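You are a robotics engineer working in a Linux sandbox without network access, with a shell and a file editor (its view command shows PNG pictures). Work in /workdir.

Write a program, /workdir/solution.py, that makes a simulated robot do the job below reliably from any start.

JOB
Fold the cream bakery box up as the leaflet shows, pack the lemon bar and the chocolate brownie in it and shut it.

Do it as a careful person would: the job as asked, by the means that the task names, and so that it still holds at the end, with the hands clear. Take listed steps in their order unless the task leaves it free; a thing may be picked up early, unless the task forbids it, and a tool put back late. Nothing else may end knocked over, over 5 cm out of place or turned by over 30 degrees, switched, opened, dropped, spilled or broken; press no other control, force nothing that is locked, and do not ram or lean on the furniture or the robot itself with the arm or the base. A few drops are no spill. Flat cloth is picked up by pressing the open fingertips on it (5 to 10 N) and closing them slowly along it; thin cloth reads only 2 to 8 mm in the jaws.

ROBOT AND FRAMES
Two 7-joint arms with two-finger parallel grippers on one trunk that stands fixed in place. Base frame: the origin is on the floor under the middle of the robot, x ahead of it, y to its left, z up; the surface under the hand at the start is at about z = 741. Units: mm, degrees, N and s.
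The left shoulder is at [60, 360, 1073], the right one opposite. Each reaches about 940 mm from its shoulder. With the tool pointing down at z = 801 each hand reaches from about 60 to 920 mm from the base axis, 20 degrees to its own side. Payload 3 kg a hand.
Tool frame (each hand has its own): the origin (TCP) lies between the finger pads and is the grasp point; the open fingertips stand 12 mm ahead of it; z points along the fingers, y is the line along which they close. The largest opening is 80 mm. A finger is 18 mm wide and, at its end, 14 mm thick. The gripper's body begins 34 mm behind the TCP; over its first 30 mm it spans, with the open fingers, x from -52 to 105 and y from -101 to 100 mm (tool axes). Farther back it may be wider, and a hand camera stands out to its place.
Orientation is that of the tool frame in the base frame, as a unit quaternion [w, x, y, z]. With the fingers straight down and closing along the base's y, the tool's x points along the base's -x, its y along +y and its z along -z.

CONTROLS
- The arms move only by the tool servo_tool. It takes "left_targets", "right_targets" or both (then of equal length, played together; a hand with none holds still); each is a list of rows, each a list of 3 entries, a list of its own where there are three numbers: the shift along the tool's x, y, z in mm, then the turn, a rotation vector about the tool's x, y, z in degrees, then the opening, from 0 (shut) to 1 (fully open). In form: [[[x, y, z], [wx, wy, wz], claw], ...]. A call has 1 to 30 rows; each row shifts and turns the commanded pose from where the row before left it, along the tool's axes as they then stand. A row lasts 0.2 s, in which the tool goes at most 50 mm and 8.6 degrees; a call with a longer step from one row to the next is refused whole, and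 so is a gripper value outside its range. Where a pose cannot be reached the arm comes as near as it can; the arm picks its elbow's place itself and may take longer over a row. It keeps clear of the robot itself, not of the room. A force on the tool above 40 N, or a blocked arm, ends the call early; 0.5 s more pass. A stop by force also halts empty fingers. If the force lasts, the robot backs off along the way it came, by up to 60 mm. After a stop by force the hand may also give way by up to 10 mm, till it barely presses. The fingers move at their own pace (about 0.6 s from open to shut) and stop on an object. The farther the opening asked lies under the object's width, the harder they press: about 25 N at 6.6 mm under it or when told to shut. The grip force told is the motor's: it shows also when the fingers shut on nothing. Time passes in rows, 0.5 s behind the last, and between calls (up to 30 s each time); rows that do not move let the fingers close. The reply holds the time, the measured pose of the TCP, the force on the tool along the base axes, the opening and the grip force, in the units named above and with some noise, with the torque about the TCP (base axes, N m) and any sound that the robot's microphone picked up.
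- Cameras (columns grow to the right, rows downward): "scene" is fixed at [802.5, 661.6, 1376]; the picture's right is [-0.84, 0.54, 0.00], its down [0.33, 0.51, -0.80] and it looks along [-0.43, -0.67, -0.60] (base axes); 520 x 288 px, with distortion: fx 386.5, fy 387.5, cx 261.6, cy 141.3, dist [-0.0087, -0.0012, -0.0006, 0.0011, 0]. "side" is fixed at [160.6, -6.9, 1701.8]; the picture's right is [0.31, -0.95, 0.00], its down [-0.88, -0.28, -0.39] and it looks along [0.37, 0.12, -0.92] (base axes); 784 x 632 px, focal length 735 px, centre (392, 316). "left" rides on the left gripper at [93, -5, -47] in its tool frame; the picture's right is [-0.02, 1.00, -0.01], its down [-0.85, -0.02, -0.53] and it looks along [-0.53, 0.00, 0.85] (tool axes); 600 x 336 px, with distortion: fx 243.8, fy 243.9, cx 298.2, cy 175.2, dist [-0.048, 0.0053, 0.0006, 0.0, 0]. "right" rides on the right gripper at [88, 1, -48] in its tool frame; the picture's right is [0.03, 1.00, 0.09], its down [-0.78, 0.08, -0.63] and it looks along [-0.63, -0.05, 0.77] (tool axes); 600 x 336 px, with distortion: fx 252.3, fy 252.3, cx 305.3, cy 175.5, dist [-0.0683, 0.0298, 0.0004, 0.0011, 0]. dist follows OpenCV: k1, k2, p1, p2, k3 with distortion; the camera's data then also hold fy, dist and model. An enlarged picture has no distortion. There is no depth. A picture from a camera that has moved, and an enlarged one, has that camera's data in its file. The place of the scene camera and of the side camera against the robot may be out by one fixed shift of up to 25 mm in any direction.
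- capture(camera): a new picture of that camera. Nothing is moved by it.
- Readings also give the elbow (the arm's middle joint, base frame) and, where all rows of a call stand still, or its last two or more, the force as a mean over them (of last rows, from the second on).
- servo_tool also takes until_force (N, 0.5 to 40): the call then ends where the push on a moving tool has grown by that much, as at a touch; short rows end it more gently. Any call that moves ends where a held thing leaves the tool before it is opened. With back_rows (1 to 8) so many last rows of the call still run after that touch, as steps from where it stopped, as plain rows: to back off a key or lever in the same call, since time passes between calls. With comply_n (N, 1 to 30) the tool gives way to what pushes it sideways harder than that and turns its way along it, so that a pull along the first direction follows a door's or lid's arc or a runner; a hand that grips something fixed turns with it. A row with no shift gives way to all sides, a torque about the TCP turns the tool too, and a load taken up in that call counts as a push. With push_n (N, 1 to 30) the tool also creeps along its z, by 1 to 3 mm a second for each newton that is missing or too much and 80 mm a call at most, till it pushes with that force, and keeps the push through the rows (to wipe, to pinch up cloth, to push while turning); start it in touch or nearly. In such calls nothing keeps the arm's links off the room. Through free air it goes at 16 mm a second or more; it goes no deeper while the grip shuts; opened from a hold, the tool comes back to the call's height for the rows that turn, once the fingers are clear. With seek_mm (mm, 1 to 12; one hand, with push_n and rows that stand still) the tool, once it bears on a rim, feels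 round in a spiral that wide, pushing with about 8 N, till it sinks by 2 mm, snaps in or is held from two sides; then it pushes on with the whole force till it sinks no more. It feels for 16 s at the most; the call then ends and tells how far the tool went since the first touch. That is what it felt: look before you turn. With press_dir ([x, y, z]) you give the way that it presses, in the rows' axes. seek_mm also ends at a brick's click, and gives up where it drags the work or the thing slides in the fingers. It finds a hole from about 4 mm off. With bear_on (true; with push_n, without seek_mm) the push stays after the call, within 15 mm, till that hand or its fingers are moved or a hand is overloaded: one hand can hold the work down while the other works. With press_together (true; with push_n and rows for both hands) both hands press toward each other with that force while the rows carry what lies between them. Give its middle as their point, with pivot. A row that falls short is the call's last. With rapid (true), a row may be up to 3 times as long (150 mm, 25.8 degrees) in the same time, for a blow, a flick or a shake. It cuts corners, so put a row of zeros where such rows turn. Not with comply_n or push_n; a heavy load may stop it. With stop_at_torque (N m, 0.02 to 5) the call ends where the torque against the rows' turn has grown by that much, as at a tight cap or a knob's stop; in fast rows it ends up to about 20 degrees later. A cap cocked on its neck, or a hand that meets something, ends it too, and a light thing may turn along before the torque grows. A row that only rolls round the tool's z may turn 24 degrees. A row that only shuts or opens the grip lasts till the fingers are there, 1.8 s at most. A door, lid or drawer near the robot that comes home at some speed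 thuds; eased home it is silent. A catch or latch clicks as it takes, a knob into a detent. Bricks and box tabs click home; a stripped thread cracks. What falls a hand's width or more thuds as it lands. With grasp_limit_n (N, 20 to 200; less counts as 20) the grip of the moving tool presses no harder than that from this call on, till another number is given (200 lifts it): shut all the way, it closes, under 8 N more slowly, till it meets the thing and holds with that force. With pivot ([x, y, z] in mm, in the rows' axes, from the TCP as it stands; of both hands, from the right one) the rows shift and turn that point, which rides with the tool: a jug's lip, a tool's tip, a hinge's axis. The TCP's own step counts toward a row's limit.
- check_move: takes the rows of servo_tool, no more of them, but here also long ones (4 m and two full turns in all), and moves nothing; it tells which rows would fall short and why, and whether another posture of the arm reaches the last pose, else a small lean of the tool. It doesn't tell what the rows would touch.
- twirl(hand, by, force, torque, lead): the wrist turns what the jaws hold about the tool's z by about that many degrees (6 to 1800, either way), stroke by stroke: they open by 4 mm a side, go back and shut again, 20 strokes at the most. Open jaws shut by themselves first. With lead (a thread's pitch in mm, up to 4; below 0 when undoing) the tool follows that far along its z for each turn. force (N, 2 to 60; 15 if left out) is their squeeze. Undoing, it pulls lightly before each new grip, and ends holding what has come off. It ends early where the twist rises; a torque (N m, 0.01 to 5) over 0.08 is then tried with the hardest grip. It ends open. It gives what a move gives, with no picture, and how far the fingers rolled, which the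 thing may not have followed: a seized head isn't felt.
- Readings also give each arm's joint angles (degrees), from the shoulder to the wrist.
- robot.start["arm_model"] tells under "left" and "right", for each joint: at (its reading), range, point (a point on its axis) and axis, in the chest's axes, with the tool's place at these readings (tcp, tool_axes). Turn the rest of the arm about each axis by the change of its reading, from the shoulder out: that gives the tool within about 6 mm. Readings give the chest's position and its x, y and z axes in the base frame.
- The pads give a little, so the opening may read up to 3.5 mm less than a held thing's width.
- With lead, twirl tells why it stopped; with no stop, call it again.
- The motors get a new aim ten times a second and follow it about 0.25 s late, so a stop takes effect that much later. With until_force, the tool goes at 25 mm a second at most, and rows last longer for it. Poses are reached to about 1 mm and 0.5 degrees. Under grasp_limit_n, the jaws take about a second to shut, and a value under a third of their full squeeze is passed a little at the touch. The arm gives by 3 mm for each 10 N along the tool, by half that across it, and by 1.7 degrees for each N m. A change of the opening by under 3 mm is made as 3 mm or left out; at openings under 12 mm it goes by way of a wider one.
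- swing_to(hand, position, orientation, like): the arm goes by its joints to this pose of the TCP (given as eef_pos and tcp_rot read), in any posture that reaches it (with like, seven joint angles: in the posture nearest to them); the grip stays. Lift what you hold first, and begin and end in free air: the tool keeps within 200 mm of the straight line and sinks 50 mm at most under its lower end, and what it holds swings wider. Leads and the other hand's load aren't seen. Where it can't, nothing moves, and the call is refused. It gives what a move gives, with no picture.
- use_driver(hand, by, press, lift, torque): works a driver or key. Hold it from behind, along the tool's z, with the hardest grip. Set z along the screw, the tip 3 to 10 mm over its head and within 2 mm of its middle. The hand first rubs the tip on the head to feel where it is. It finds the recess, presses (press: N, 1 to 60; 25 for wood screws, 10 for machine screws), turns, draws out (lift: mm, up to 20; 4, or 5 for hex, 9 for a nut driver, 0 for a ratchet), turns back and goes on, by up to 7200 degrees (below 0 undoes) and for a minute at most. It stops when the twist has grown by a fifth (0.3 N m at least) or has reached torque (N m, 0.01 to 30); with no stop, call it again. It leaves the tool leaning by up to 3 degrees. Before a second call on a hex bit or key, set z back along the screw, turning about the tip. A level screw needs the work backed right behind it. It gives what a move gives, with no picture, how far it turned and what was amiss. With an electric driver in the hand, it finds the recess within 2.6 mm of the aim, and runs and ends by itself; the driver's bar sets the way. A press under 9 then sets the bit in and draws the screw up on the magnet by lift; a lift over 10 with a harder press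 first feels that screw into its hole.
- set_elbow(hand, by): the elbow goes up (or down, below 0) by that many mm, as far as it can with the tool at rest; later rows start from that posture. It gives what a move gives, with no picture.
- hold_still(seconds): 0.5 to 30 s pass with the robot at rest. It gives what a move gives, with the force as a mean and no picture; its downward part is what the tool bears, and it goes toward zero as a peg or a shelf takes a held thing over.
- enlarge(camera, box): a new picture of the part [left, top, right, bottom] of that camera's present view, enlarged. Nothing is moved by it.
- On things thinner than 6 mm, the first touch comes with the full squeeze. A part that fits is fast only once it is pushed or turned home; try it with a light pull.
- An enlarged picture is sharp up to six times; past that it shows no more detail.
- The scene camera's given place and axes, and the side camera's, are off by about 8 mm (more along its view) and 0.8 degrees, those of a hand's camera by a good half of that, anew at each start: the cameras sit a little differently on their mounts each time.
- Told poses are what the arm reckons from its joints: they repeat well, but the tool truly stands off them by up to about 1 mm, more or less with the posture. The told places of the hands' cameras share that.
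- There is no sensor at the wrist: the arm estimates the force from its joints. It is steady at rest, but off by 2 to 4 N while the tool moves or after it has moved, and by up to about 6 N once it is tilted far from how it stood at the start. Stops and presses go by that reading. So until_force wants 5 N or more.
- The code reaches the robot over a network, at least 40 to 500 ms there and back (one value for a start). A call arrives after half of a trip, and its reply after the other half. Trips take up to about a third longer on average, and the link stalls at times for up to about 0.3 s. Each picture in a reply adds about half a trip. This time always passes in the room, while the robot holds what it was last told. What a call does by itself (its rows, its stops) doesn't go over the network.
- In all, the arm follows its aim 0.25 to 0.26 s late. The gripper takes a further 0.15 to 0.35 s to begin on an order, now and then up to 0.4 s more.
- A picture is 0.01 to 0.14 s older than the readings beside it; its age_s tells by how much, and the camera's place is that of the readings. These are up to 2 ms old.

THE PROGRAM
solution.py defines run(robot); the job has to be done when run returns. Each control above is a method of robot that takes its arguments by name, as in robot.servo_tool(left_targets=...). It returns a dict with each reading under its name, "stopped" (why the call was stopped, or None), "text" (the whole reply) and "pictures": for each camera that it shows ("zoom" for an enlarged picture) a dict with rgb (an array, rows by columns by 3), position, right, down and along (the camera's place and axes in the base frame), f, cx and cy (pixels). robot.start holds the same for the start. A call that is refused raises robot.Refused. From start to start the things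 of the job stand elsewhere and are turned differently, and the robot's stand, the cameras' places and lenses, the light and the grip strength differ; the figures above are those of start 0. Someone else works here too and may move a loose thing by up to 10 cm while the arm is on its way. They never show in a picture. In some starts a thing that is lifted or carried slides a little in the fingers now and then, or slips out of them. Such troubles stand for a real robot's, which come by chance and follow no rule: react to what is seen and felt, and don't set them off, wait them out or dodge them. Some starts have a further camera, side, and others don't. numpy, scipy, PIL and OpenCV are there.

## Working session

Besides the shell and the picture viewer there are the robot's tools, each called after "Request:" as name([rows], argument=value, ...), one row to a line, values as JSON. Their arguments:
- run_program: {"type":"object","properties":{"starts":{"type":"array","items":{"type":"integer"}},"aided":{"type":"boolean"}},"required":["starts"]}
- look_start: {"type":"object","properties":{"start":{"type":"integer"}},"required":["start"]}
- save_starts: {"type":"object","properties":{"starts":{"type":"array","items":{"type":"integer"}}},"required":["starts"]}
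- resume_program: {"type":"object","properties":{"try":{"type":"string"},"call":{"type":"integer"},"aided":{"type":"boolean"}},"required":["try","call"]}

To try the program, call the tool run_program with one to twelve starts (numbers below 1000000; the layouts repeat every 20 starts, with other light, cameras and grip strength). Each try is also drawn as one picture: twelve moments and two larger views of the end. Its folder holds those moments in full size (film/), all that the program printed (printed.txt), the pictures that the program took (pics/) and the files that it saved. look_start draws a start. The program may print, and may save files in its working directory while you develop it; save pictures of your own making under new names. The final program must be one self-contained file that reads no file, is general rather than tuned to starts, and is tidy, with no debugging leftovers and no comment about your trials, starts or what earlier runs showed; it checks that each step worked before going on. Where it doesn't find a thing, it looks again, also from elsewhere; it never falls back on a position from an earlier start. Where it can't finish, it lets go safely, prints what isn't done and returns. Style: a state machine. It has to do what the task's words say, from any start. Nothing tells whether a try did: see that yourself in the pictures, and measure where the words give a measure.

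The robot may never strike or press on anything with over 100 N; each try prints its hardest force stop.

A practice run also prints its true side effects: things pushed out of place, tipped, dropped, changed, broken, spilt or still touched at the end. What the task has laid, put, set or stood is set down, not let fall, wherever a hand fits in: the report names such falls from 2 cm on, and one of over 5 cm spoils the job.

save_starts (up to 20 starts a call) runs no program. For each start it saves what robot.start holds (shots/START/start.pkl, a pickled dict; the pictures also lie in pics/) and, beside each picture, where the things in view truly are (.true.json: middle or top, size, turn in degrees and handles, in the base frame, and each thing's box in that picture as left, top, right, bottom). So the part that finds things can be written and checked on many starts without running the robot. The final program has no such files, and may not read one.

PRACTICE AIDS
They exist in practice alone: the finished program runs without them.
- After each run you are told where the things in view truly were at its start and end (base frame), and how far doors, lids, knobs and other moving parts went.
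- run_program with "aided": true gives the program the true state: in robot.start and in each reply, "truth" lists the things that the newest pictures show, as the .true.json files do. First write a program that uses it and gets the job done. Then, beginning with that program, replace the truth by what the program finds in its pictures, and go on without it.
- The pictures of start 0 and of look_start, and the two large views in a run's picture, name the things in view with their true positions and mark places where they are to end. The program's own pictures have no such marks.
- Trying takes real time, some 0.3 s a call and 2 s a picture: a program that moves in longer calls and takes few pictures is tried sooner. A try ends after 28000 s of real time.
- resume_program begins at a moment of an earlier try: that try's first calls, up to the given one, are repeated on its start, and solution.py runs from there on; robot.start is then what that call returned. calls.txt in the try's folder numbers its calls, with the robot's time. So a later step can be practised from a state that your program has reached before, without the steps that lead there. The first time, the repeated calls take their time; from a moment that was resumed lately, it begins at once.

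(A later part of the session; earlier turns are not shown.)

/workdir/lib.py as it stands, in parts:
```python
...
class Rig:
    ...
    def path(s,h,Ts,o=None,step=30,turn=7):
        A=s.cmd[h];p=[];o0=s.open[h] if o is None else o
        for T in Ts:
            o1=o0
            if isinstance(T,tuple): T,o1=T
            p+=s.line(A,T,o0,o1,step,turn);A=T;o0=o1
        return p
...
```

Request:
run_program(starts=[100,106,107,110,112,113,115,116,117,119])

```text
start 100: the program ran to its end; ended at 1033 s after 451 calls; force stops 0; side effects: none; picture: runs/092_start100/film.png
truly, at the start (base frame, mm): cream bakery box middle [488.0, -64.0, 743.0], turned -169.0 degrees; lemon bar middle [514.0, 332.0, 763.0], turned 159.0 degrees; cream bakery box inside top [489.0, -66.0, 744.0], turned -169.0 degrees; chocolate brownie middle [499.0, 231.0, 763.0], turned 179.0 degrees; cream bakery box back wall middle [507.0, -160.0, 743.0], turned to -0.0 degrees (shut 90.0, open 0.0); cream bakery box left back ear middle [608.0, -140.0, 743.0], turned to 0.0 degrees (shut 90.0, open 0.0); serving board middle [514.0, 272.0, 746.0], turned -8.0 degrees; cream bakery box left side middle [590.0, -44.0, 743.0], turned to 0.0 degrees (shut 90.0, open 0.0); cream bakery box lid middle [524.0, -252.0, 743.0], turned to 0.0 degrees (shut 90.0, open 0.0); cream bakery box left lid wing middle [617.0, -237.0, 743.0], turned to 0.0 degrees (shut 90.0, open 0.0); cream bakery box right back ear middle [406.0, -179.0, 743.0], turned to 0.0 degrees (shut 90.0, open 0.0); cream bakery box right side middle [387.0, -83.0, 743.0], turned to 0.0 degrees (shut 90.0, open 0.0); cream bakery box right lid wing middle [433.0, -272.0, 743.0], turned to 0.0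 degrees (shut 90.0, open 0.0); cream bakery box front wall middle [470.0, 33.0, 743.0], turned to -0.0 degrees (shut 90.0, open 0.0); cream bakery box left front ear middle [570.0, 54.0, 743.0], turned to -0.0 degrees (shut 90.0, open 0.0); cream bakery box lid flap middle [541.0, -339.0, 743.0], turned to 0.0 degrees (shut 90.0, open 0.0)
truly, at the end (base frame, mm): cream bakery box middle [525.0, 3.0, 743.0], turned 136.0 degrees; lemon bar middle [498.0, 26.0, 757.0], turned 46.0 degrees; cream bakery box inside top [524.0, 2.0, 744.0], turned 136.0 degrees; chocolate brownie middle [547.0, -23.0, 757.0], turned -134.0 degrees; serving board middle [514.0, 272.0, 746.0], turned -8.0 degrees
truly, parts that move: cream bakery box back wall turns from 90 (shut) to 0 (open) degrees: -0 at the start, -0.3 to 90.6 on the way, 90.6 at the end; cream bakery box left back ear turns from 90 (shut) to 0 (open) degrees: 0 at the start, -27.9 to 164.3 on the way, 90 at the end; cream bakery box left side turns from 90 (shut) to 0 (open) degrees: 0 at the start, 0 to 146.5 on the way, 89 at the end; cream bakery box lid turns from 90 (shut) to 0 (open) degrees: 0 at the start, -0.2 to 90 on the way, 90 at the end; cream bakery box left lid wing turns from 90 (shut) to 0 (open) degrees: 0 at the start, 0 to 103.9 on the way, 87.3 at the end; cream bakery box right back ear turns from 90 (shut) to 0 (open) degrees: 0 at the start, -27.9 to 164.6 on the way, 90 at the end; cream bakery box right side turns from 90 (shut) to 0 (open) degrees: 0 at the start, 0 to 146.5 on the way, 89 at the end; cream bakery box right lid wing turns from 90 (shut) to 0 (open) degrees: 0 at the start, 0 to 98.3 on the way, 87.3 at the end

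start 106: the program ran to its end; ended at 944 s after 445 calls; force stops 0; side effects: none; picture: runs/092_start106/film.png
truly, at the start (base frame, mm): cream bakery box middle [566.0, -186.0, 744.0], turned 170.0 degrees; lemon bar middle [479.0, 112.0, 764.0], turned 97.0 degrees; cream bakery box inside top [565.0, -188.0, 745.0], turned 170.0 degrees; chocolate brownie middle [563.0, 147.0, 764.0], turned -168.0 degrees; cream bakery box back wall middle [548.0, -283.0, 744.0], turned to -0.0 degrees (shut 90.0, open 0.0); serving board middle [530.0, 121.0, 747.0], turned 114.0 degrees; cream bakery box right side middle [464.0, -168.0, 744.0], turned to 0.0 degrees (shut 90.0, open 0.0); cream bakery box right back ear middle [447.0, -264.0, 744.0], turned to 0.0 degrees (shut 90.0, open 0.0); cream bakery box left side middle [667.0, -204.0, 744.0], turned to 0.0 degrees (shut 90.0, open 0.0); cream bakery box front wall middle [583.0, -89.0, 744.0], turned to -0.0 degrees (shut 90.0, open 0.0); cream bakery box left back ear middle [650.0, -300.0, 744.0], turned to 0.0 degrees (shut 90.0, open 0.0); cream bakery box wall top middle [587.0, -65.0, 744.0], turned to -0.0 degrees (shut 90.0, open 0.0); cream bakery box right front ear middle [482.0, -69.0, 744.0], turned to -0.0 degrees (shut 90.0, open 0.0); cream bakery box lid middle [532.0, -374.0, 744.0], turned to 0.0 degrees (shut 90.0, open 0.0); cream bakery box left front ear middle [684.0, -105.0, 744.0], turned to -0.0 degrees (shut 90.0, open 0.0); cream bakery box inner wall middle [591.0, -41.0, 744.0], turned to 0.0 degrees (shut 90.0, open 0.0)
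truly, at the end (base frame, mm): cream bakery box middle [565.0, -107.0, 744.0], turned 140.0 degrees; lemon bar middle [589.0, -131.0, 758.0], turned 50.0 degrees; cream bakery box inside top [563.0, -108.0, 745.0], turned 140.0 degrees; chocolate brownie middle [537.0, -87.0, 758.0], turned -129.0 degrees; cream bakery box left back ear middle [562.0, -200.0, 766.0], turned to 90.0 degrees (shut 90.0, open 0.0); cream bakery box back wall middle [515.0, -165.0, 765.0], turned to 90.6 degrees (shut 90.0, open 0.0)
truly, parts that move: cream bakery box back wall turns from 90 (shut) to 0 (open) degrees: -0 at the start, -0.2 to 90.6 on the way, 90.6 at the end; cream bakery box right side turns from 90 (shut) to 0 (open) degrees: 0 at the start, 0 to 146.2 on the way, 89 at the end; cream bakery box right back ear turns from 90 (shut) to 0 (open) degrees: 0 at the start, -27.9 to 162.5 on the way, 90 at the end; cream bakery box left side turns from 90 (shut) to 0 (open) degrees: 0 at the start, 0 to 146.4 on the way, 89 at the end; cream bakery box front wall turns from 90 (shut) to 0 (open) degrees: -0 at the start, -0.1 to 90.8 on the way, 89.3 at the end; cream bakery box left back ear turns from 90 (shut) to 0 (open) degrees: 0 at the start, -27.9 to 161.7 on the way, 90 at the end; cream bakery box wall top turns from 90 (shut) to 0 (open) degrees: -0 at the start, -0.1 to 98 on the way, 85 at the end; cream bakery box right front ear turns from 90 (shut) to 0 (open) degrees: -0 at the start, -27.9 to 163.3 on the way, 89.5 at the end

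start 107: the program ran to its end; ended at 908 s after 439 calls; force stops 0; side effects: none; picture: runs/092_start107/film.png
truly, at the start (base frame, mm): cream bakery box middle [419.0, -73.0, 740.0], turned 167.0 degrees; lemon bar middle [472.0, 321.0, 762.0], turned -50.0 degrees; cream bakery box inside top [418.0, -75.0, 742.0], turned 167.0 degrees; chocolate brownie middle [438.0, 236.0, 762.0], turned -20.0 degrees; bakery box leaflet middle [804.0, -114.0, 871.0], turned -107.0 degrees; cream bakery box left back ear middle [496.0, -192.0, 740.0], turned to 0.0 degrees (shut 90.0, open 0.0); cream bakery box left side middle [519.0, -97.0, 740.0], turned to 0.0 degrees (shut 90.0, open 0.0); cream bakery box left lid wing middle [465.0, -283.0, 740.0], turned to 0.0 degrees (shut 90.0, open 0.0); serving board middle [457.0, 283.0, 744.0], turned 148.0 degrees; cream bakery box left front ear middle [542.0, 1.0, 740.0], turned to -0.0 degrees (shut 90.0, open 0.0); cream bakery box back wall middle [396.0, -169.0, 740.0], turned to -0.0 degrees (shut 90.0, open 0.0); cream bakery box lid middle [375.0, -259.0, 740.0], turned to -0.0 degrees (shut 90.0, open 0.0); cream bakery box front wall middle [441.0, 23.0, 740.0], turned to -0.0 degrees (shut 90.0, open 0.0); cream bakery box wall top middle [447.0, 47.0, 740.0], turned to -0.0 degrees (shut 90.0, open 0.0); cream bakery box lid flap middle [355.0, -345.0, 740.0], turned to 0.0 degrees (shut 90.0, open 0.0); cream bakery box inner wall middle [453.0, 71.0, 740.0], turned to 0.0 degrees (shut 90.0, open 0.0)
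truly, at the end (base frame, mm): cream bakery box middle [519.0, 19.0, 740.0], turned 120.0 degrees; lemon bar middle [499.0, 47.0, 754.0], turned -150.0 degrees; cream bakery box inside top [517.0, 18.0, 742.0], turned 120.0 degrees; chocolate brownie middle [534.0, -12.0, 754.0], turned 30.0 degrees; serving board middle [457.0, 283.0, 744.0], turned 148.0 degrees
truly, parts that move: cream bakery box left back ear turns from 90 (shut) to 0 (open) degrees: 0 at the start, -27.9 to 165.5 on the way, 90 at the end; cream bakery box left side turns from 90 (shut) to 0 (open) degrees: 0 at the start, 0 to 146.4 on the way, 89 at the end; cream bakery box left lid wing turns from 90 (shut) to 0 (open) degrees: 0 at the start, 0 to 102.4 on the way, 87.3 at the end; cream bakery box left front ear turns from 90 (shut) to 0 (open) degrees: -0 at the start, -27.9 to 163.7 on the way, 89.5 at the end; cream bakery box back wall turns from 90 (shut) to 0 (open) degrees: -0 at the start, -0.4 to 90.6 on the way, 90.6 at the end; cream bakery box lid turns from 90 (shut) to 0 (open) degrees: -0 at the start, -0.2 to 90 on the way, 90 at the end; cream bakery box front wall turns from 90 (shut) to 0 (open) degrees: -0 at the start, -0.1 to 90.8 on the way, 89.3 at the end; cream bakery box wall top turns from 90 (shut) to 0 (open) degrees: -0 at the start, -0.2 to 95.6 on the way, 84.5 at the end

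start 110: the program ran to its end; ended at 936 s after 450 calls; force stops 0; side effects: none; picture: runs/092_start110/film.png
truly, at the start (base frame, mm): cream bakery box middle [472.0, -193.0, 736.0], turned -174.0 degrees; lemon bar middle [460.0, 151.0, 758.0], turned 55.0 degrees; cream bakery box inside top [472.0, -195.0, 738.0], turned -174.0 degrees; chocolate brownie middle [536.0, 123.0, 758.0], turned -91.0 degrees; cream bakery box back wall middle [481.0, -291.0, 736.0], turned to -0.0 degrees (shut 90.0, open 0.0); cream bakery box lid middle [490.0, -384.0, 736.0], turned to 0.0 degrees (shut 90.0, open 0.0); cream bakery box left lid wing middle [583.0, -378.0, 736.0], turned to 0.0 degrees (shut 90.0, open 0.0); cream bakery box left back ear middle [584.0, -281.0, 736.0], turned to 0.0 degrees (shut 90.0, open 0.0); cream bakery box right lid wing middle [398.0, -396.0, 736.0], turned to 0.0 degrees (shut 90.0, open 0.0); cream bakery box right back ear middle [379.0, -301.0, 736.0], turned to 0.0 degrees (shut 90.0, open 0.0); cream bakery box lid flap middle [499.0, -472.0, 736.0], turned to 0.0 degrees (shut 90.0, open 0.0); cream bakery box left side middle [574.0, -183.0, 736.0], turned to 0.0 degrees (shut 90.0, open 0.0); cream bakery box right side middle [369.0, -203.0, 736.0], turned to 0.0 degrees (shut 90.0, open 0.0); cream bakery box front wall middle [462.0, -96.0, 736.0], turned to -0.0 degrees (shut 90.0, open 0.0); serving board middle [506.0, 153.0, 740.0], turned -116.0 degrees; cream bakery box left front ear middle [565.0, -84.0, 736.0], turned to -0.0 degrees (shut 90.0, open 0.0)
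truly, at the end (base frame, mm): cream bakery box middle [547.0, -65.0, 736.0], turned 156.0 degrees; lemon bar middle [577.0, -82.0, 750.0], turned 66.0 degrees; cream bakery box inside top [546.0, -67.0, 738.0], turned 156.0 degrees; chocolate brownie middle [513.0, -52.0, 750.0], turned -114.0 degrees
truly, parts that move: cream bakery box back wall turns from 90 (shut) to 0 (open) degrees: -0 at the start, -0.5 to 90.6 on the way, 90.6 at the end; cream bakery box lid turns from 90 (shut) to 0 (open) degrees: 0 at the start, -0.3 to 90.5 on the way, 90.5 at the end; cream bakery box left lid wing turns from 90 (shut) to 0 (open) degrees: 0 at the start, 0 to 104.2 on the way, 87.3 at the end; cream bakery box left back ear turns from 90 (shut) to 0 (open) degrees: 0 at the start, -27.9 to 161.9 on the way, 90 at the end; cream bakery box right lid wing turns from 90 (shut) to 0 (open) degrees: 0 at the start, 0 to 98 on the way, 87.3 at the end; cream bakery box right back ear turns from 90 (shut) to 0 (open) degrees: 0 at the start, -27.9 to 162.4 on the way, 90 at the end; cream bakery box lid flap turns from 90 (shut) to 0 (open) degrees: 0 at the start, 0 to 162 on the way, 96.8 at the end; cream bakery box left side turns from 90 (shut) to 0 (open) degrees: 0 at the start, 0 to 146.4 on the way, 89.1 at the end

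start 112: the program ran to its end; ended at 935 s after 440 calls; force stops 0; side effects: none; picture: runs/092_start112/film.png
truly, at the start (base frame, mm): cream bakery box middle [541.0, -128.0, 745.0], turned 159.0 degrees; lemon bar middle [564.0, 139.0, 766.0], turned 173.0 degrees; cream bakery box inside top [540.0, -130.0, 746.0], turned 159.0 degrees; chocolate brownie middle [526.0, 222.0, 766.0], turned 7.0 degrees; serving board middle [555.0, 188.0, 748.0], turned -151.0 degrees; cream bakery box back wall middle [506.0, -220.0, 745.0], turned to -0.0 degrees (shut 90.0, open 0.0); cream bakery box right back ear middle [410.0, -183.0, 745.0], turned to 0.0 degrees (shut 90.0, open 0.0); cream bakery box right side middle [444.0, -92.0, 745.0], turned to 0.0 degrees (shut 90.0, open 0.0); cream bakery box lid middle [473.0, -307.0, 745.0], turned to 0.0 degrees (shut 90.0, open 0.0); cream bakery box right lid wing middle [385.0, -277.0, 745.0], turned to 0.0 degrees (shut 90.0, open 0.0); cream bakery box left back ear middle [603.0, -256.0, 745.0], turned to 0.0 degrees (shut 90.0, open 0.0); cream bakery box left side middle [637.0, -165.0, 745.0], turned to 0.0 degrees (shut 90.0, open 0.0); cream bakery box front wall middle [576.0, -36.0, 745.0], turned to -0.0 degrees (shut 90.0, open 0.0); cream bakery box left lid wing middle [560.0, -343.0, 745.0], turned to 0.0 degrees (shut 90.0, open 0.0); cream bakery box right front ear middle [480.0, 2.0, 745.0], turned to -0.0 degrees (shut 90.0, open 0.0); cream bakery box inner wall middle [593.0, 10.0, 745.0], turned to 0.0 degrees (shut 90.0, open 0.0)
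truly, at the end (base frame, mm): cream bakery box middle [601.0, -100.0, 745.0], turned 146.0 degrees; lemon bar middle [570.0, -84.0, 759.0], turned -124.0 degrees; cream bakery box inside top [600.0, -102.0, 746.0], turned 146.0 degrees; chocolate brownie middle [628.0, -122.0, 759.0], turned 56.0 degrees; serving board middle [555.0, 188.0, 748.0], turned -151.0 degrees; cream bakery box back wall middle [559.0, -163.0, 767.0], turned to 90.6 degrees (shut 90.0, open 0.0); cream bakery box left back ear middle [608.0, -193.0, 767.0], turned to 90.0 degrees (shut 90.0, open 0.0)
truly, parts that move: cream bakery box back wall turns from 90 (shut) to 0 (open) degrees: -0 at the start, -0 to 90.6 on the way, 90.6 at the end; cream bakery box right back ear turns from 90 (shut) to 0 (open) degrees: 0 at the start, -27.9 to 162.4 on the way, 90 at the end; cream bakery box right side turns from 90 (shut) to 0 (open) degrees: 0 at the start, 0 to 146.2 on the way, 89.1 at the end; cream bakery box lid turns from 90 (shut) to 0 (open) degrees: 0 at the start, -0.8 to 90.3 on the way, 90.3 at the end; cream bakery box right lid wing turns from 90 (shut) to 0 (open) degrees: 0 at the start, 0 to 98 on the way, 87.3 at the end; cream bakery box left back ear turns from 90 (shut) to 0 (open) degrees: 0 at the start, -27 to 162.5 on the way, 90 at the end; cream bakery box left side turns from 90 (shut) to 0 (open) degrees: 0 at the start, 0 to 145.7 on the way, 89.1 at the end; cream bakery box front wall turns from 90 (shut) to 0 (open) degrees: -0 at the start, -0.1 to 90.9 on the way, 89.3 at the end

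start 113: the program ran to its end; ended at 1080 s after 544 calls; force stops 0; side effects: none; picture: runs/092_start113/film.png
truly, at the start (base frame, mm): cream bakery box middle [492.0, -90.0, 745.0], turned 164.0 degrees; lemon bar middle [450.0, 245.0, 767.0], turned 77.0 degrees; cream bakery box inside top [492.0, -91.0, 747.0], turned 164.0 degrees; chocolate brownie middle [532.0, 174.0, 767.0], turned 68.0 degrees; bakery box leaflet middle [787.0, -66.0, 877.0], turned -82.0 degrees; serving board middle [486.0, 207.0, 749.0], turned 48.0 degrees; cream bakery box left side middle [591.0, -118.0, 745.0], turned to 0.0 degrees (shut 90.0, open 0.0); cream bakery box left back ear middle [564.0, -212.0, 745.0], turned to 0.0 degrees (shut 90.0, open 0.0); cream bakery box left front ear middle [619.0, -22.0, 745.0], turned to -0.0 degrees (shut 90.0, open 0.0); cream bakery box back wall middle [465.0, -184.0, 745.0], turned to -0.0 degrees (shut 90.0, open 0.0); cream bakery box left lid wing middle [528.0, -302.0, 745.0], turned to 0.0 degrees (shut 90.0, open 0.0); cream bakery box inner wall middle [533.0, 52.0, 745.0], turned to 0.0 degrees (shut 90.0, open 0.0); cream bakery box right front ear middle [421.0, 35.0, 745.0], turned to -0.0 degrees (shut 90.0, open 0.0); cream bakery box front wall middle [519.0, 5.0, 745.0], turned to -0.0 degrees (shut 90.0, open 0.0); cream bakery box wall top middle [526.0, 29.0, 745.0], turned to -0.0 degrees (shut 90.0, open 0.0); cream bakery box lid middle [439.0, -273.0, 745.0], turned to 0.0 degrees (shut 90.0, open 0.0)
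truly, at the end (base frame, mm): cream bakery box middle [469.0, -89.0, 745.0], turned 154.0 degrees; lemon bar middle [436.0, -78.0, 760.0], turned 64.0 degrees; cream bakery box inside top [469.0, -90.0, 747.0], turned 154.0 degrees; chocolate brownie middle [498.0, -107.0, 760.0], turned 64.0 degrees; serving board middle [486.0, 207.0, 749.0], turned 48.0 degrees; cream bakery box left back ear middle [489.0, -180.0, 767.0], turned to 90.0 degrees (shut 90.0, open 0.0); cream bakery box back wall middle [436.0, -158.0, 767.0], turned to 90.6 degrees (shut 90.0, open 0.0)
truly, parts that move: cream bakery box left side turns from 90 (shut) to 0 (open) degrees: 0 at the start, 0 to 146.5 on the way, 89.1 at the end; cream bakery box left back ear turns from 90 (shut) to 0 (open) degrees: 0 at the start, -27.9 to 162.1 on the way, 90 at the end; cream bakery box left front ear turns from 90 (shut) to 0 (open) degrees: -0 at the start, -27.9 to 163.1 on the way, 89.5 at the end; cream bakery box back wall turns from 90 (shut) to 0 (open) degrees: -0 at the start, -0.6 to 90.6 on the way, 90.6 at the end; cream bakery box left lid wing turns from 90 (shut) to 0 (open) degrees: 0 at the start, 0 to 103.6 on the way, 87.3 at the end; cream bakery box inner wall turns from 90 (shut) to 0 (open) degrees: 0 at the start, 0 to 107.3 on the way, 94 at the end; cream bakery box right front ear turns from 90 (shut) to 0 (open) degrees: -0 at the start, -32.4 to 163.5 on the way, 89.5 at the end; cream bakery box front wall turns from 90 (shut) to 0 (open) degrees: -0 at the start, -0.1 to 90.8 on the way, 89.3 at the end
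Could not lock the front wall: the tabs are not in their slots.

start 115: the program ran to its end; ended at 1104 s after 503 calls; force stops 0; side effects: none; picture: runs/092_start115/film.png
truly, at the start (base frame, mm): cream bakery box middle [450.0, -79.0, 733.0], turned 180.0 degrees; lemon bar middle [476.0, 185.0, 755.0], turned -126.0 degrees; cream bakery box inside top [450.0, -81.0, 734.0], turned 180.0 degrees; chocolate brownie middle [375.0, 212.0, 755.0], turned -85.0 degrees; cream bakery box left back ear middle [552.0, -177.0, 733.0], turned to 0.0 degrees (shut 90.0, open 0.0); cream bakery box left side middle [553.0, -79.0, 733.0], turned to 0.0 degrees (shut 90.0, open 0.0); cream bakery box left lid wing middle [543.0, -273.0, 733.0], turned to 0.0 degrees (shut 90.0, open 0.0); cream bakery box back wall middle [449.0, -177.0, 733.0], turned to -0.0 degrees (shut 90.0, open 0.0); cream bakery box lid middle [449.0, -270.0, 733.0], turned to 0.0 degrees (shut 90.0, open 0.0); cream bakery box left front ear middle [553.0, 21.0, 733.0], turned to -0.0 degrees (shut 90.0, open 0.0); bakery box leaflet middle [775.0, 23.0, 864.0], turned -80.0 degrees; cream bakery box right back ear middle [347.0, -176.0, 733.0], turned to 0.0 degrees (shut 90.0, open 0.0); cream bakery box lid flap middle [449.0, -359.0, 733.0], turned to 0.0 degrees (shut 90.0, open 0.0); cream bakery box front wall middle [450.0, 19.0, 733.0], turned to -0.0 degrees (shut 90.0, open 0.0); cream bakery box right lid wing middle [356.0, -273.0, 733.0], turned to 0.0 degrees (shut 90.0, open 0.0); cream bakery box right side middle [346.0, -79.0, 733.0], turned to 0.0 degrees (shut 90.0, open 0.0)
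truly, at the end (base frame, mm): cream bakery box middle [488.0, -70.0, 733.0], turned 145.0 degrees; lemon bar middle [514.0, -93.0, 748.0], turned -125.0 degrees; cream bakery box inside top [487.0, -72.0, 734.0], turned 145.0 degrees; chocolate brownie middle [458.0, -52.0, 748.0], turned -125.0 degrees; serving board middle [424.0, 183.0, 736.0], turned -105.0 degrees; cream bakery box left back ear middle [492.0, -163.0, 754.0], turned to 90.0 degrees (shut 90.0, open 0.0)
truly, parts that move: cream bakery box left back ear turns from 90 (shut) to 0 (open) degrees: 0 at the start, -39.9 to 163.8 on the way, 90 at the end; cream bakery box left side turns from 90 (shut) to 0 (open) degrees: 0 at the start, 0 to 149.2 on the way, 89.7 at the end; cream bakery box left lid wing turns from 90 (shut) to 0 (open) degrees: 0 at the start, 0 to 104 on the way, 87.4 at the end; cream bakery box back wall turns from 90 (shut) to 0 (open) degrees: -0 at the start, -0 to 90.6 on the way, 90.6 at the end; cream bakery box lid turns from 90 (shut) to 0 (open) degrees: 0 at the start, -0.2 to 90.3 on the way, 90.3 at the end; cream bakery box left front ear turns from 90 (shut) to 0 (open) degrees: -0 at the start, -40 to 163.3 on the way, 89.5 at the end; cream bakery box right back ear turns from 90 (shut) to 0 (open) degrees: 0 at the start, -27.9 to 163.3 on the way, 90 at the end; cream bakery box lid flap turns from 90 (shut) to 0 (open) degrees: 0 at the start, 0 to 162.1 on the way, 96.9 at the end
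Could not fold the far side: the side does not stand.

start 116: the program ran to its end; ended at 1040 s after 455 calls; force stops 0; side effects: none; picture: runs/092_start116/film.png
truly, at the start (base frame, mm): cream bakery box middle [583.0, -111.0, 734.0], turned 171.0 degrees; lemon bar middle [461.0, 165.0, 756.0], turned 117.0 degrees; cream bakery box inside top [583.0, -113.0, 735.0], turned 171.0 degrees; chocolate brownie middle [519.0, 220.0, 756.0], turned 142.0 degrees; cream bakery box back wall middle [567.0, -208.0, 734.0], turned to -0.0 degrees (shut 90.0, open 0.0); cream bakery box right side middle [481.0, -95.0, 734.0], turned to 0.0 degrees (shut 90.0, open 0.0); cream bakery box left side middle [685.0, -127.0, 734.0], turned to 0.0 degrees (shut 90.0, open 0.0); cream bakery box right back ear middle [466.0, -191.0, 734.0], turned to 0.0 degrees (shut 90.0, open 0.0); cream bakery box left back ear middle [669.0, -223.0, 734.0], turned to 0.0 degrees (shut 90.0, open 0.0); cream bakery box front wall middle [598.0, -14.0, 734.0], turned to -0.0 degrees (shut 90.0, open 0.0); cream bakery box wall top middle [602.0, 11.0, 734.0], turned to -0.0 degrees (shut 90.0, open 0.0); cream bakery box lid middle [553.0, -300.0, 734.0], turned to 0.0 degrees (shut 90.0, open 0.0); cream bakery box right front ear middle [497.0, 4.0, 734.0], turned to -0.0 degrees (shut 90.0, open 0.0); cream bakery box left front ear middle [700.0, -28.0, 734.0], turned to -0.0 degrees (shut 90.0, open 0.0); cream bakery box inner wall middle [606.0, 35.0, 734.0], turned to 0.0 degrees (shut 90.0, open 0.0); cream bakery box right lid wing middle [460.0, -288.0, 734.0], turned to 0.0 degrees (shut 90.0, open 0.0)
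truly, at the end (base frame, mm): cream bakery box middle [556.0, -76.0, 734.0], turned 156.0 degrees; lemon bar middle [522.0, -65.0, 749.0], turned 66.0 degrees; cream bakery box inside top [555.0, -78.0, 735.0], turned 156.0 degrees; chocolate brownie middle [585.0, -91.0, 749.0], turned 66.0 degrees; serving board middle [493.0, 198.0, 737.0], turned -18.0 degrees
truly, parts that move: cream bakery box back wall turns from 90 (shut) to 0 (open) degrees: -0 at the start, -0.5 to 90.6 on the way, 90.6 at the end; cream bakery box right side turns from 90 (shut) to 0 (open) degrees: 0 at the start, 0 to 146.3 on the way, 89 at the end; cream bakery box left side turns from 90 (shut) to 0 (open) degrees: 0 at the start, 0 to 145.8 on the way, 89 at the end; cream bakery box right back ear turns from 90 (shut) to 0 (open) degrees: 0 at the start, -27.9 to 164.2 on the way, 90 at the end; cream bakery box left back ear turns from 90 (shut) to 0 (open) degrees: 0 at the start, -27.4 to 161.6 on the way, 90 at the end; cream bakery box front wall turns from 90 (shut) to 0 (open) degrees: -0 at the start, -0 to 90.9 on the way, 89.3 at the end; cream bakery box wall top turns from 90 (shut) to 0 (open) degrees: -0 at the start, -0.2 to 97.9 on the way, 83.2 at the end; cream bakery box lid turns from 90 (shut) to 0 (open) degrees: 0 at the start, -0.3 to 90.1 on the way, 90.1 at the end

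start 117: the program ran to its end; ended at 953 s after 458 calls; force stops 0; side effects: none; picture: runs/092_start117/film.png
truly, at the start (base frame, mm): cream bakery box middle [545.0, -101.0, 744.0], turned 166.0 degrees; lemon bar middle [425.0, 202.0, 765.0], turned 169.0 degrees; cream bakery box inside top [545.0, -102.0, 745.0], turned 166.0 degrees; chocolate brownie middle [534.0, 196.0, 765.0], turned -90.0 degrees; cream bakery box left lid wing middle [587.0, -312.0, 744.0], turned to 0.0 degrees (shut 90.0, open 0.0); cream bakery box lid middle [497.0, -286.0, 744.0], turned to 0.0 degrees (shut 90.0, open 0.0); cream bakery box left back ear middle [621.0, -221.0, 744.0], turned to 0.0 degrees (shut 90.0, open 0.0); cream bakery box back wall middle [521.0, -196.0, 744.0], turned to -0.0 degrees (shut 90.0, open 0.0); cream bakery box lid flap middle [475.0, -371.0, 744.0], turned to 0.0 degrees (shut 90.0, open 0.0); cream bakery box right lid wing middle [406.0, -265.0, 744.0], turned to 0.0 degrees (shut 90.0, open 0.0); cream bakery box left side middle [645.0, -126.0, 744.0], turned to 0.0 degrees (shut 90.0, open 0.0); cream bakery box right back ear middle [421.0, -169.0, 744.0], turned to 0.0 degrees (shut 90.0, open 0.0); serving board middle [474.0, 186.0, 747.0], turned 89.0 degrees; bakery box leaflet middle [818.0, -135.0, 875.0], turned -86.0 degrees; cream bakery box right side middle [445.0, -75.0, 744.0], turned to 0.0 degrees (shut 90.0, open 0.0); cream bakery box inner wall middle [582.0, 42.0, 744.0], turned to 0.0 degrees (shut 90.0, open 0.0)
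truly, at the end (base frame, mm): cream bakery box middle [544.0, -47.0, 744.0], turned 127.0 degrees; lemon bar middle [520.0, -22.0, 758.0], turned -144.0 degrees; cream bakery box inside top [542.0, -48.0, 745.0], turned 127.0 degrees; chocolate brownie middle [561.0, -76.0, 758.0], turned -143.0 degrees; serving board middle [474.0, 186.0, 747.0], turned 89.0 degrees
truly, parts that move: cream bakery box left lid wing turns from 90 (shut) to 0 (open) degrees: 0 at the start, 0 to 103.9 on the way, 87.3 at the end; cream bakery box lid turns from 90 (shut) to 0 (open) degrees: 0 at the start, -1.1 to 90.1 on the way, 90.1 at the end; cream bakery box left back ear turns from 90 (shut) to 0 (open) degrees: 0 at the start, -29.8 to 162.8 on the way, 90 at the end; cream bakery box back wall turns from 90 (shut) to 0 (open) degrees: -0 at the start, -0.1 to 90.6 on the way, 90.6 at the end; cream bakery box lid flap turns from 90 (shut) to 0 (open) degrees: 0 at the start, 0 to 161.9 on the way, 96.7 at the end; cream bakery box right lid wing turns from 90 (shut) to 0 (open) degrees: 0 at the start, 0 to 98.5 on the way, 87.3 at the end; cream bakery box left side turns from 90 (shut) to 0 (open) degrees: 0 at the start, 0 to 147 on the way, 89 at the end; cream bakery box right back ear turns from 90 (shut) to 0 (open) degrees: 0 at the start, -31 to 162.8 on the way, 90 at the end

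start 119: the program ran to its end; ended at 1115 s after 454 calls; force stops 0; side effects: none; picture: runs/092_start119/film.png
truly, at the start (base frame, mm): cream bakery box middle [440.0, -112.0, 744.0], turned -159.0 degrees; lemon bar middle [461.0, 149.0, 765.0], turned -90.0 degrees; cream bakery box inside top [441.0, -113.0, 745.0], turned -159.0 degrees; chocolate brownie middle [389.0, 257.0, 765.0], turned 35.0 degrees; cream bakery box left back ear middle [571.0, -167.0, 744.0], turned to 0.0 degrees (shut 90.0, open 0.0); cream bakery box left lid wing middle [595.0, -261.0, 744.0], turned to 0.0 degrees (shut 90.0, open 0.0); cream bakery box back wall middle [474.0, -204.0, 744.0], turned to -0.0 degrees (shut 90.0, open 0.0); cream bakery box lid middle [507.0, -291.0, 744.0], turned to 0.0 degrees (shut 90.0, open 0.0); cream bakery box left side middle [537.0, -76.0, 744.0], turned to 0.0 degrees (shut 90.0, open 0.0); serving board middle [435.0, 199.0, 747.0], turned 45.0 degrees; cream bakery box lid flap middle [538.0, -374.0, 744.0], turned to 0.0 degrees (shut 90.0, open 0.0); bakery box leaflet middle [812.0, -7.0, 875.0], turned -72.0 degrees; cream bakery box left front ear middle [501.0, 18.0, 744.0], turned to -0.0 degrees (shut 90.0, open 0.0); cream bakery box right lid wing middle [421.0, -326.0, 744.0], turned to 0.0 degrees (shut 90.0, open 0.0); cream bakery box right back ear middle [378.0, -239.0, 744.0], turned to 0.0 degrees (shut 90.0, open 0.0); cream bakery box inner wall middle [388.0, 26.0, 744.0], turned to 0.0 degrees (shut 90.0, open 0.0)
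truly, at the end (base frame, mm): cream bakery box middle [541.0, -65.0, 744.0], turned 142.0 degrees; lemon bar middle [511.0, -46.0, 757.0], turned -128.0 degrees; cream bakery box inside top [540.0, -66.0, 745.0], turned 142.0 degrees; chocolate brownie middle [565.0, -88.0, 757.0], turned 52.0 degrees; serving board middle [435.0, 199.0, 747.0], turned 45.0 degrees; cream bakery box left back ear middle [541.0, -158.0, 765.0], turned to 90.0 degrees (shut 90.0, open 0.0)
truly, parts that move: cream bakery box left back ear turns from 90 (shut) to 0 (open) degrees: 0 at the start, -31.8 to 164.1 on the way, 90 at the end; cream bakery box left lid wing turns from 90 (shut) to 0 (open) degrees: 0 at the start, 0 to 105.1 on the way, 87.3 at the end; cream bakery box back wall turns from 90 (shut) to 0 (open) degrees: -0 at the start, -0.2 to 90.6 on the way, 90.6 at the end; cream bakery box lid turns from 90 (shut) to 0 (open) degrees: 0 at the start, -0.7 to 90.3 on the way, 90.3 at the end; cream bakery box left side turns from 90 (shut) to 0 (open) degrees: 0 at the start, 0 to 147.4 on the way, 89.1 at the end; cream bakery box lid flap turns from 90 (shut) to 0 (open) degrees: 0 at the start, 0 to 163.4 on the way, 97.7 at the end; cream bakery box left front ear turns from 90 (shut) to 0 (open) degrees: -0 at the start, -31.8 to 163.4 on the way, 89.5 at the end; cream bakery box right lid wing turns from 90 (shut) to 0 (open) degrees: 0 at the start, 0 to 98.6 on the way, 87.3 at the end
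```

```bash
cd /workdir && cmp solution.py final_v3.py && cmp solution.py runs/092_start100/solution.py && python3 - <<'E'
import cv2,numpy as np,glob,os
def lab(p,t):
    im=cv2.imread(p); cv2.putText(im,t,(5,25),0,0.8,(0,0,255),2); return im
def grid(ims,n):
    ims=ims+[np.zeros_like(ims[0])]*(-len(ims)%n)
    return np.vstack([np.hstack(ims[i:i+n]) for i in range(0,len(ims),n)])
cv2.imwrite('ends.png',grid([lab(sorted(glob.glob(f'runs/092_start{s}/pics/*_left.png'))[-1],str(s)) for s in (100,106,107,110,112,113,115,116,117,119)],3))
ims=[]
for s,sl,h in ((113,slice(17,31),'right'),(115,slice(6,16),'left')):
    for p in sorted(glob.glob(f'runs/092_start{s}/pics/*_{h}.png'))[sl]:
        ims.append(cv2.resize(lab(p,f'{s} '+os.path.basename(p)[:3]),None,fx=.75,fy=.75,interpolation=cv2.INTER_AREA))
cv2.imwrite('o.png',grid(ims,4))
E
```

```text
(no output)
```

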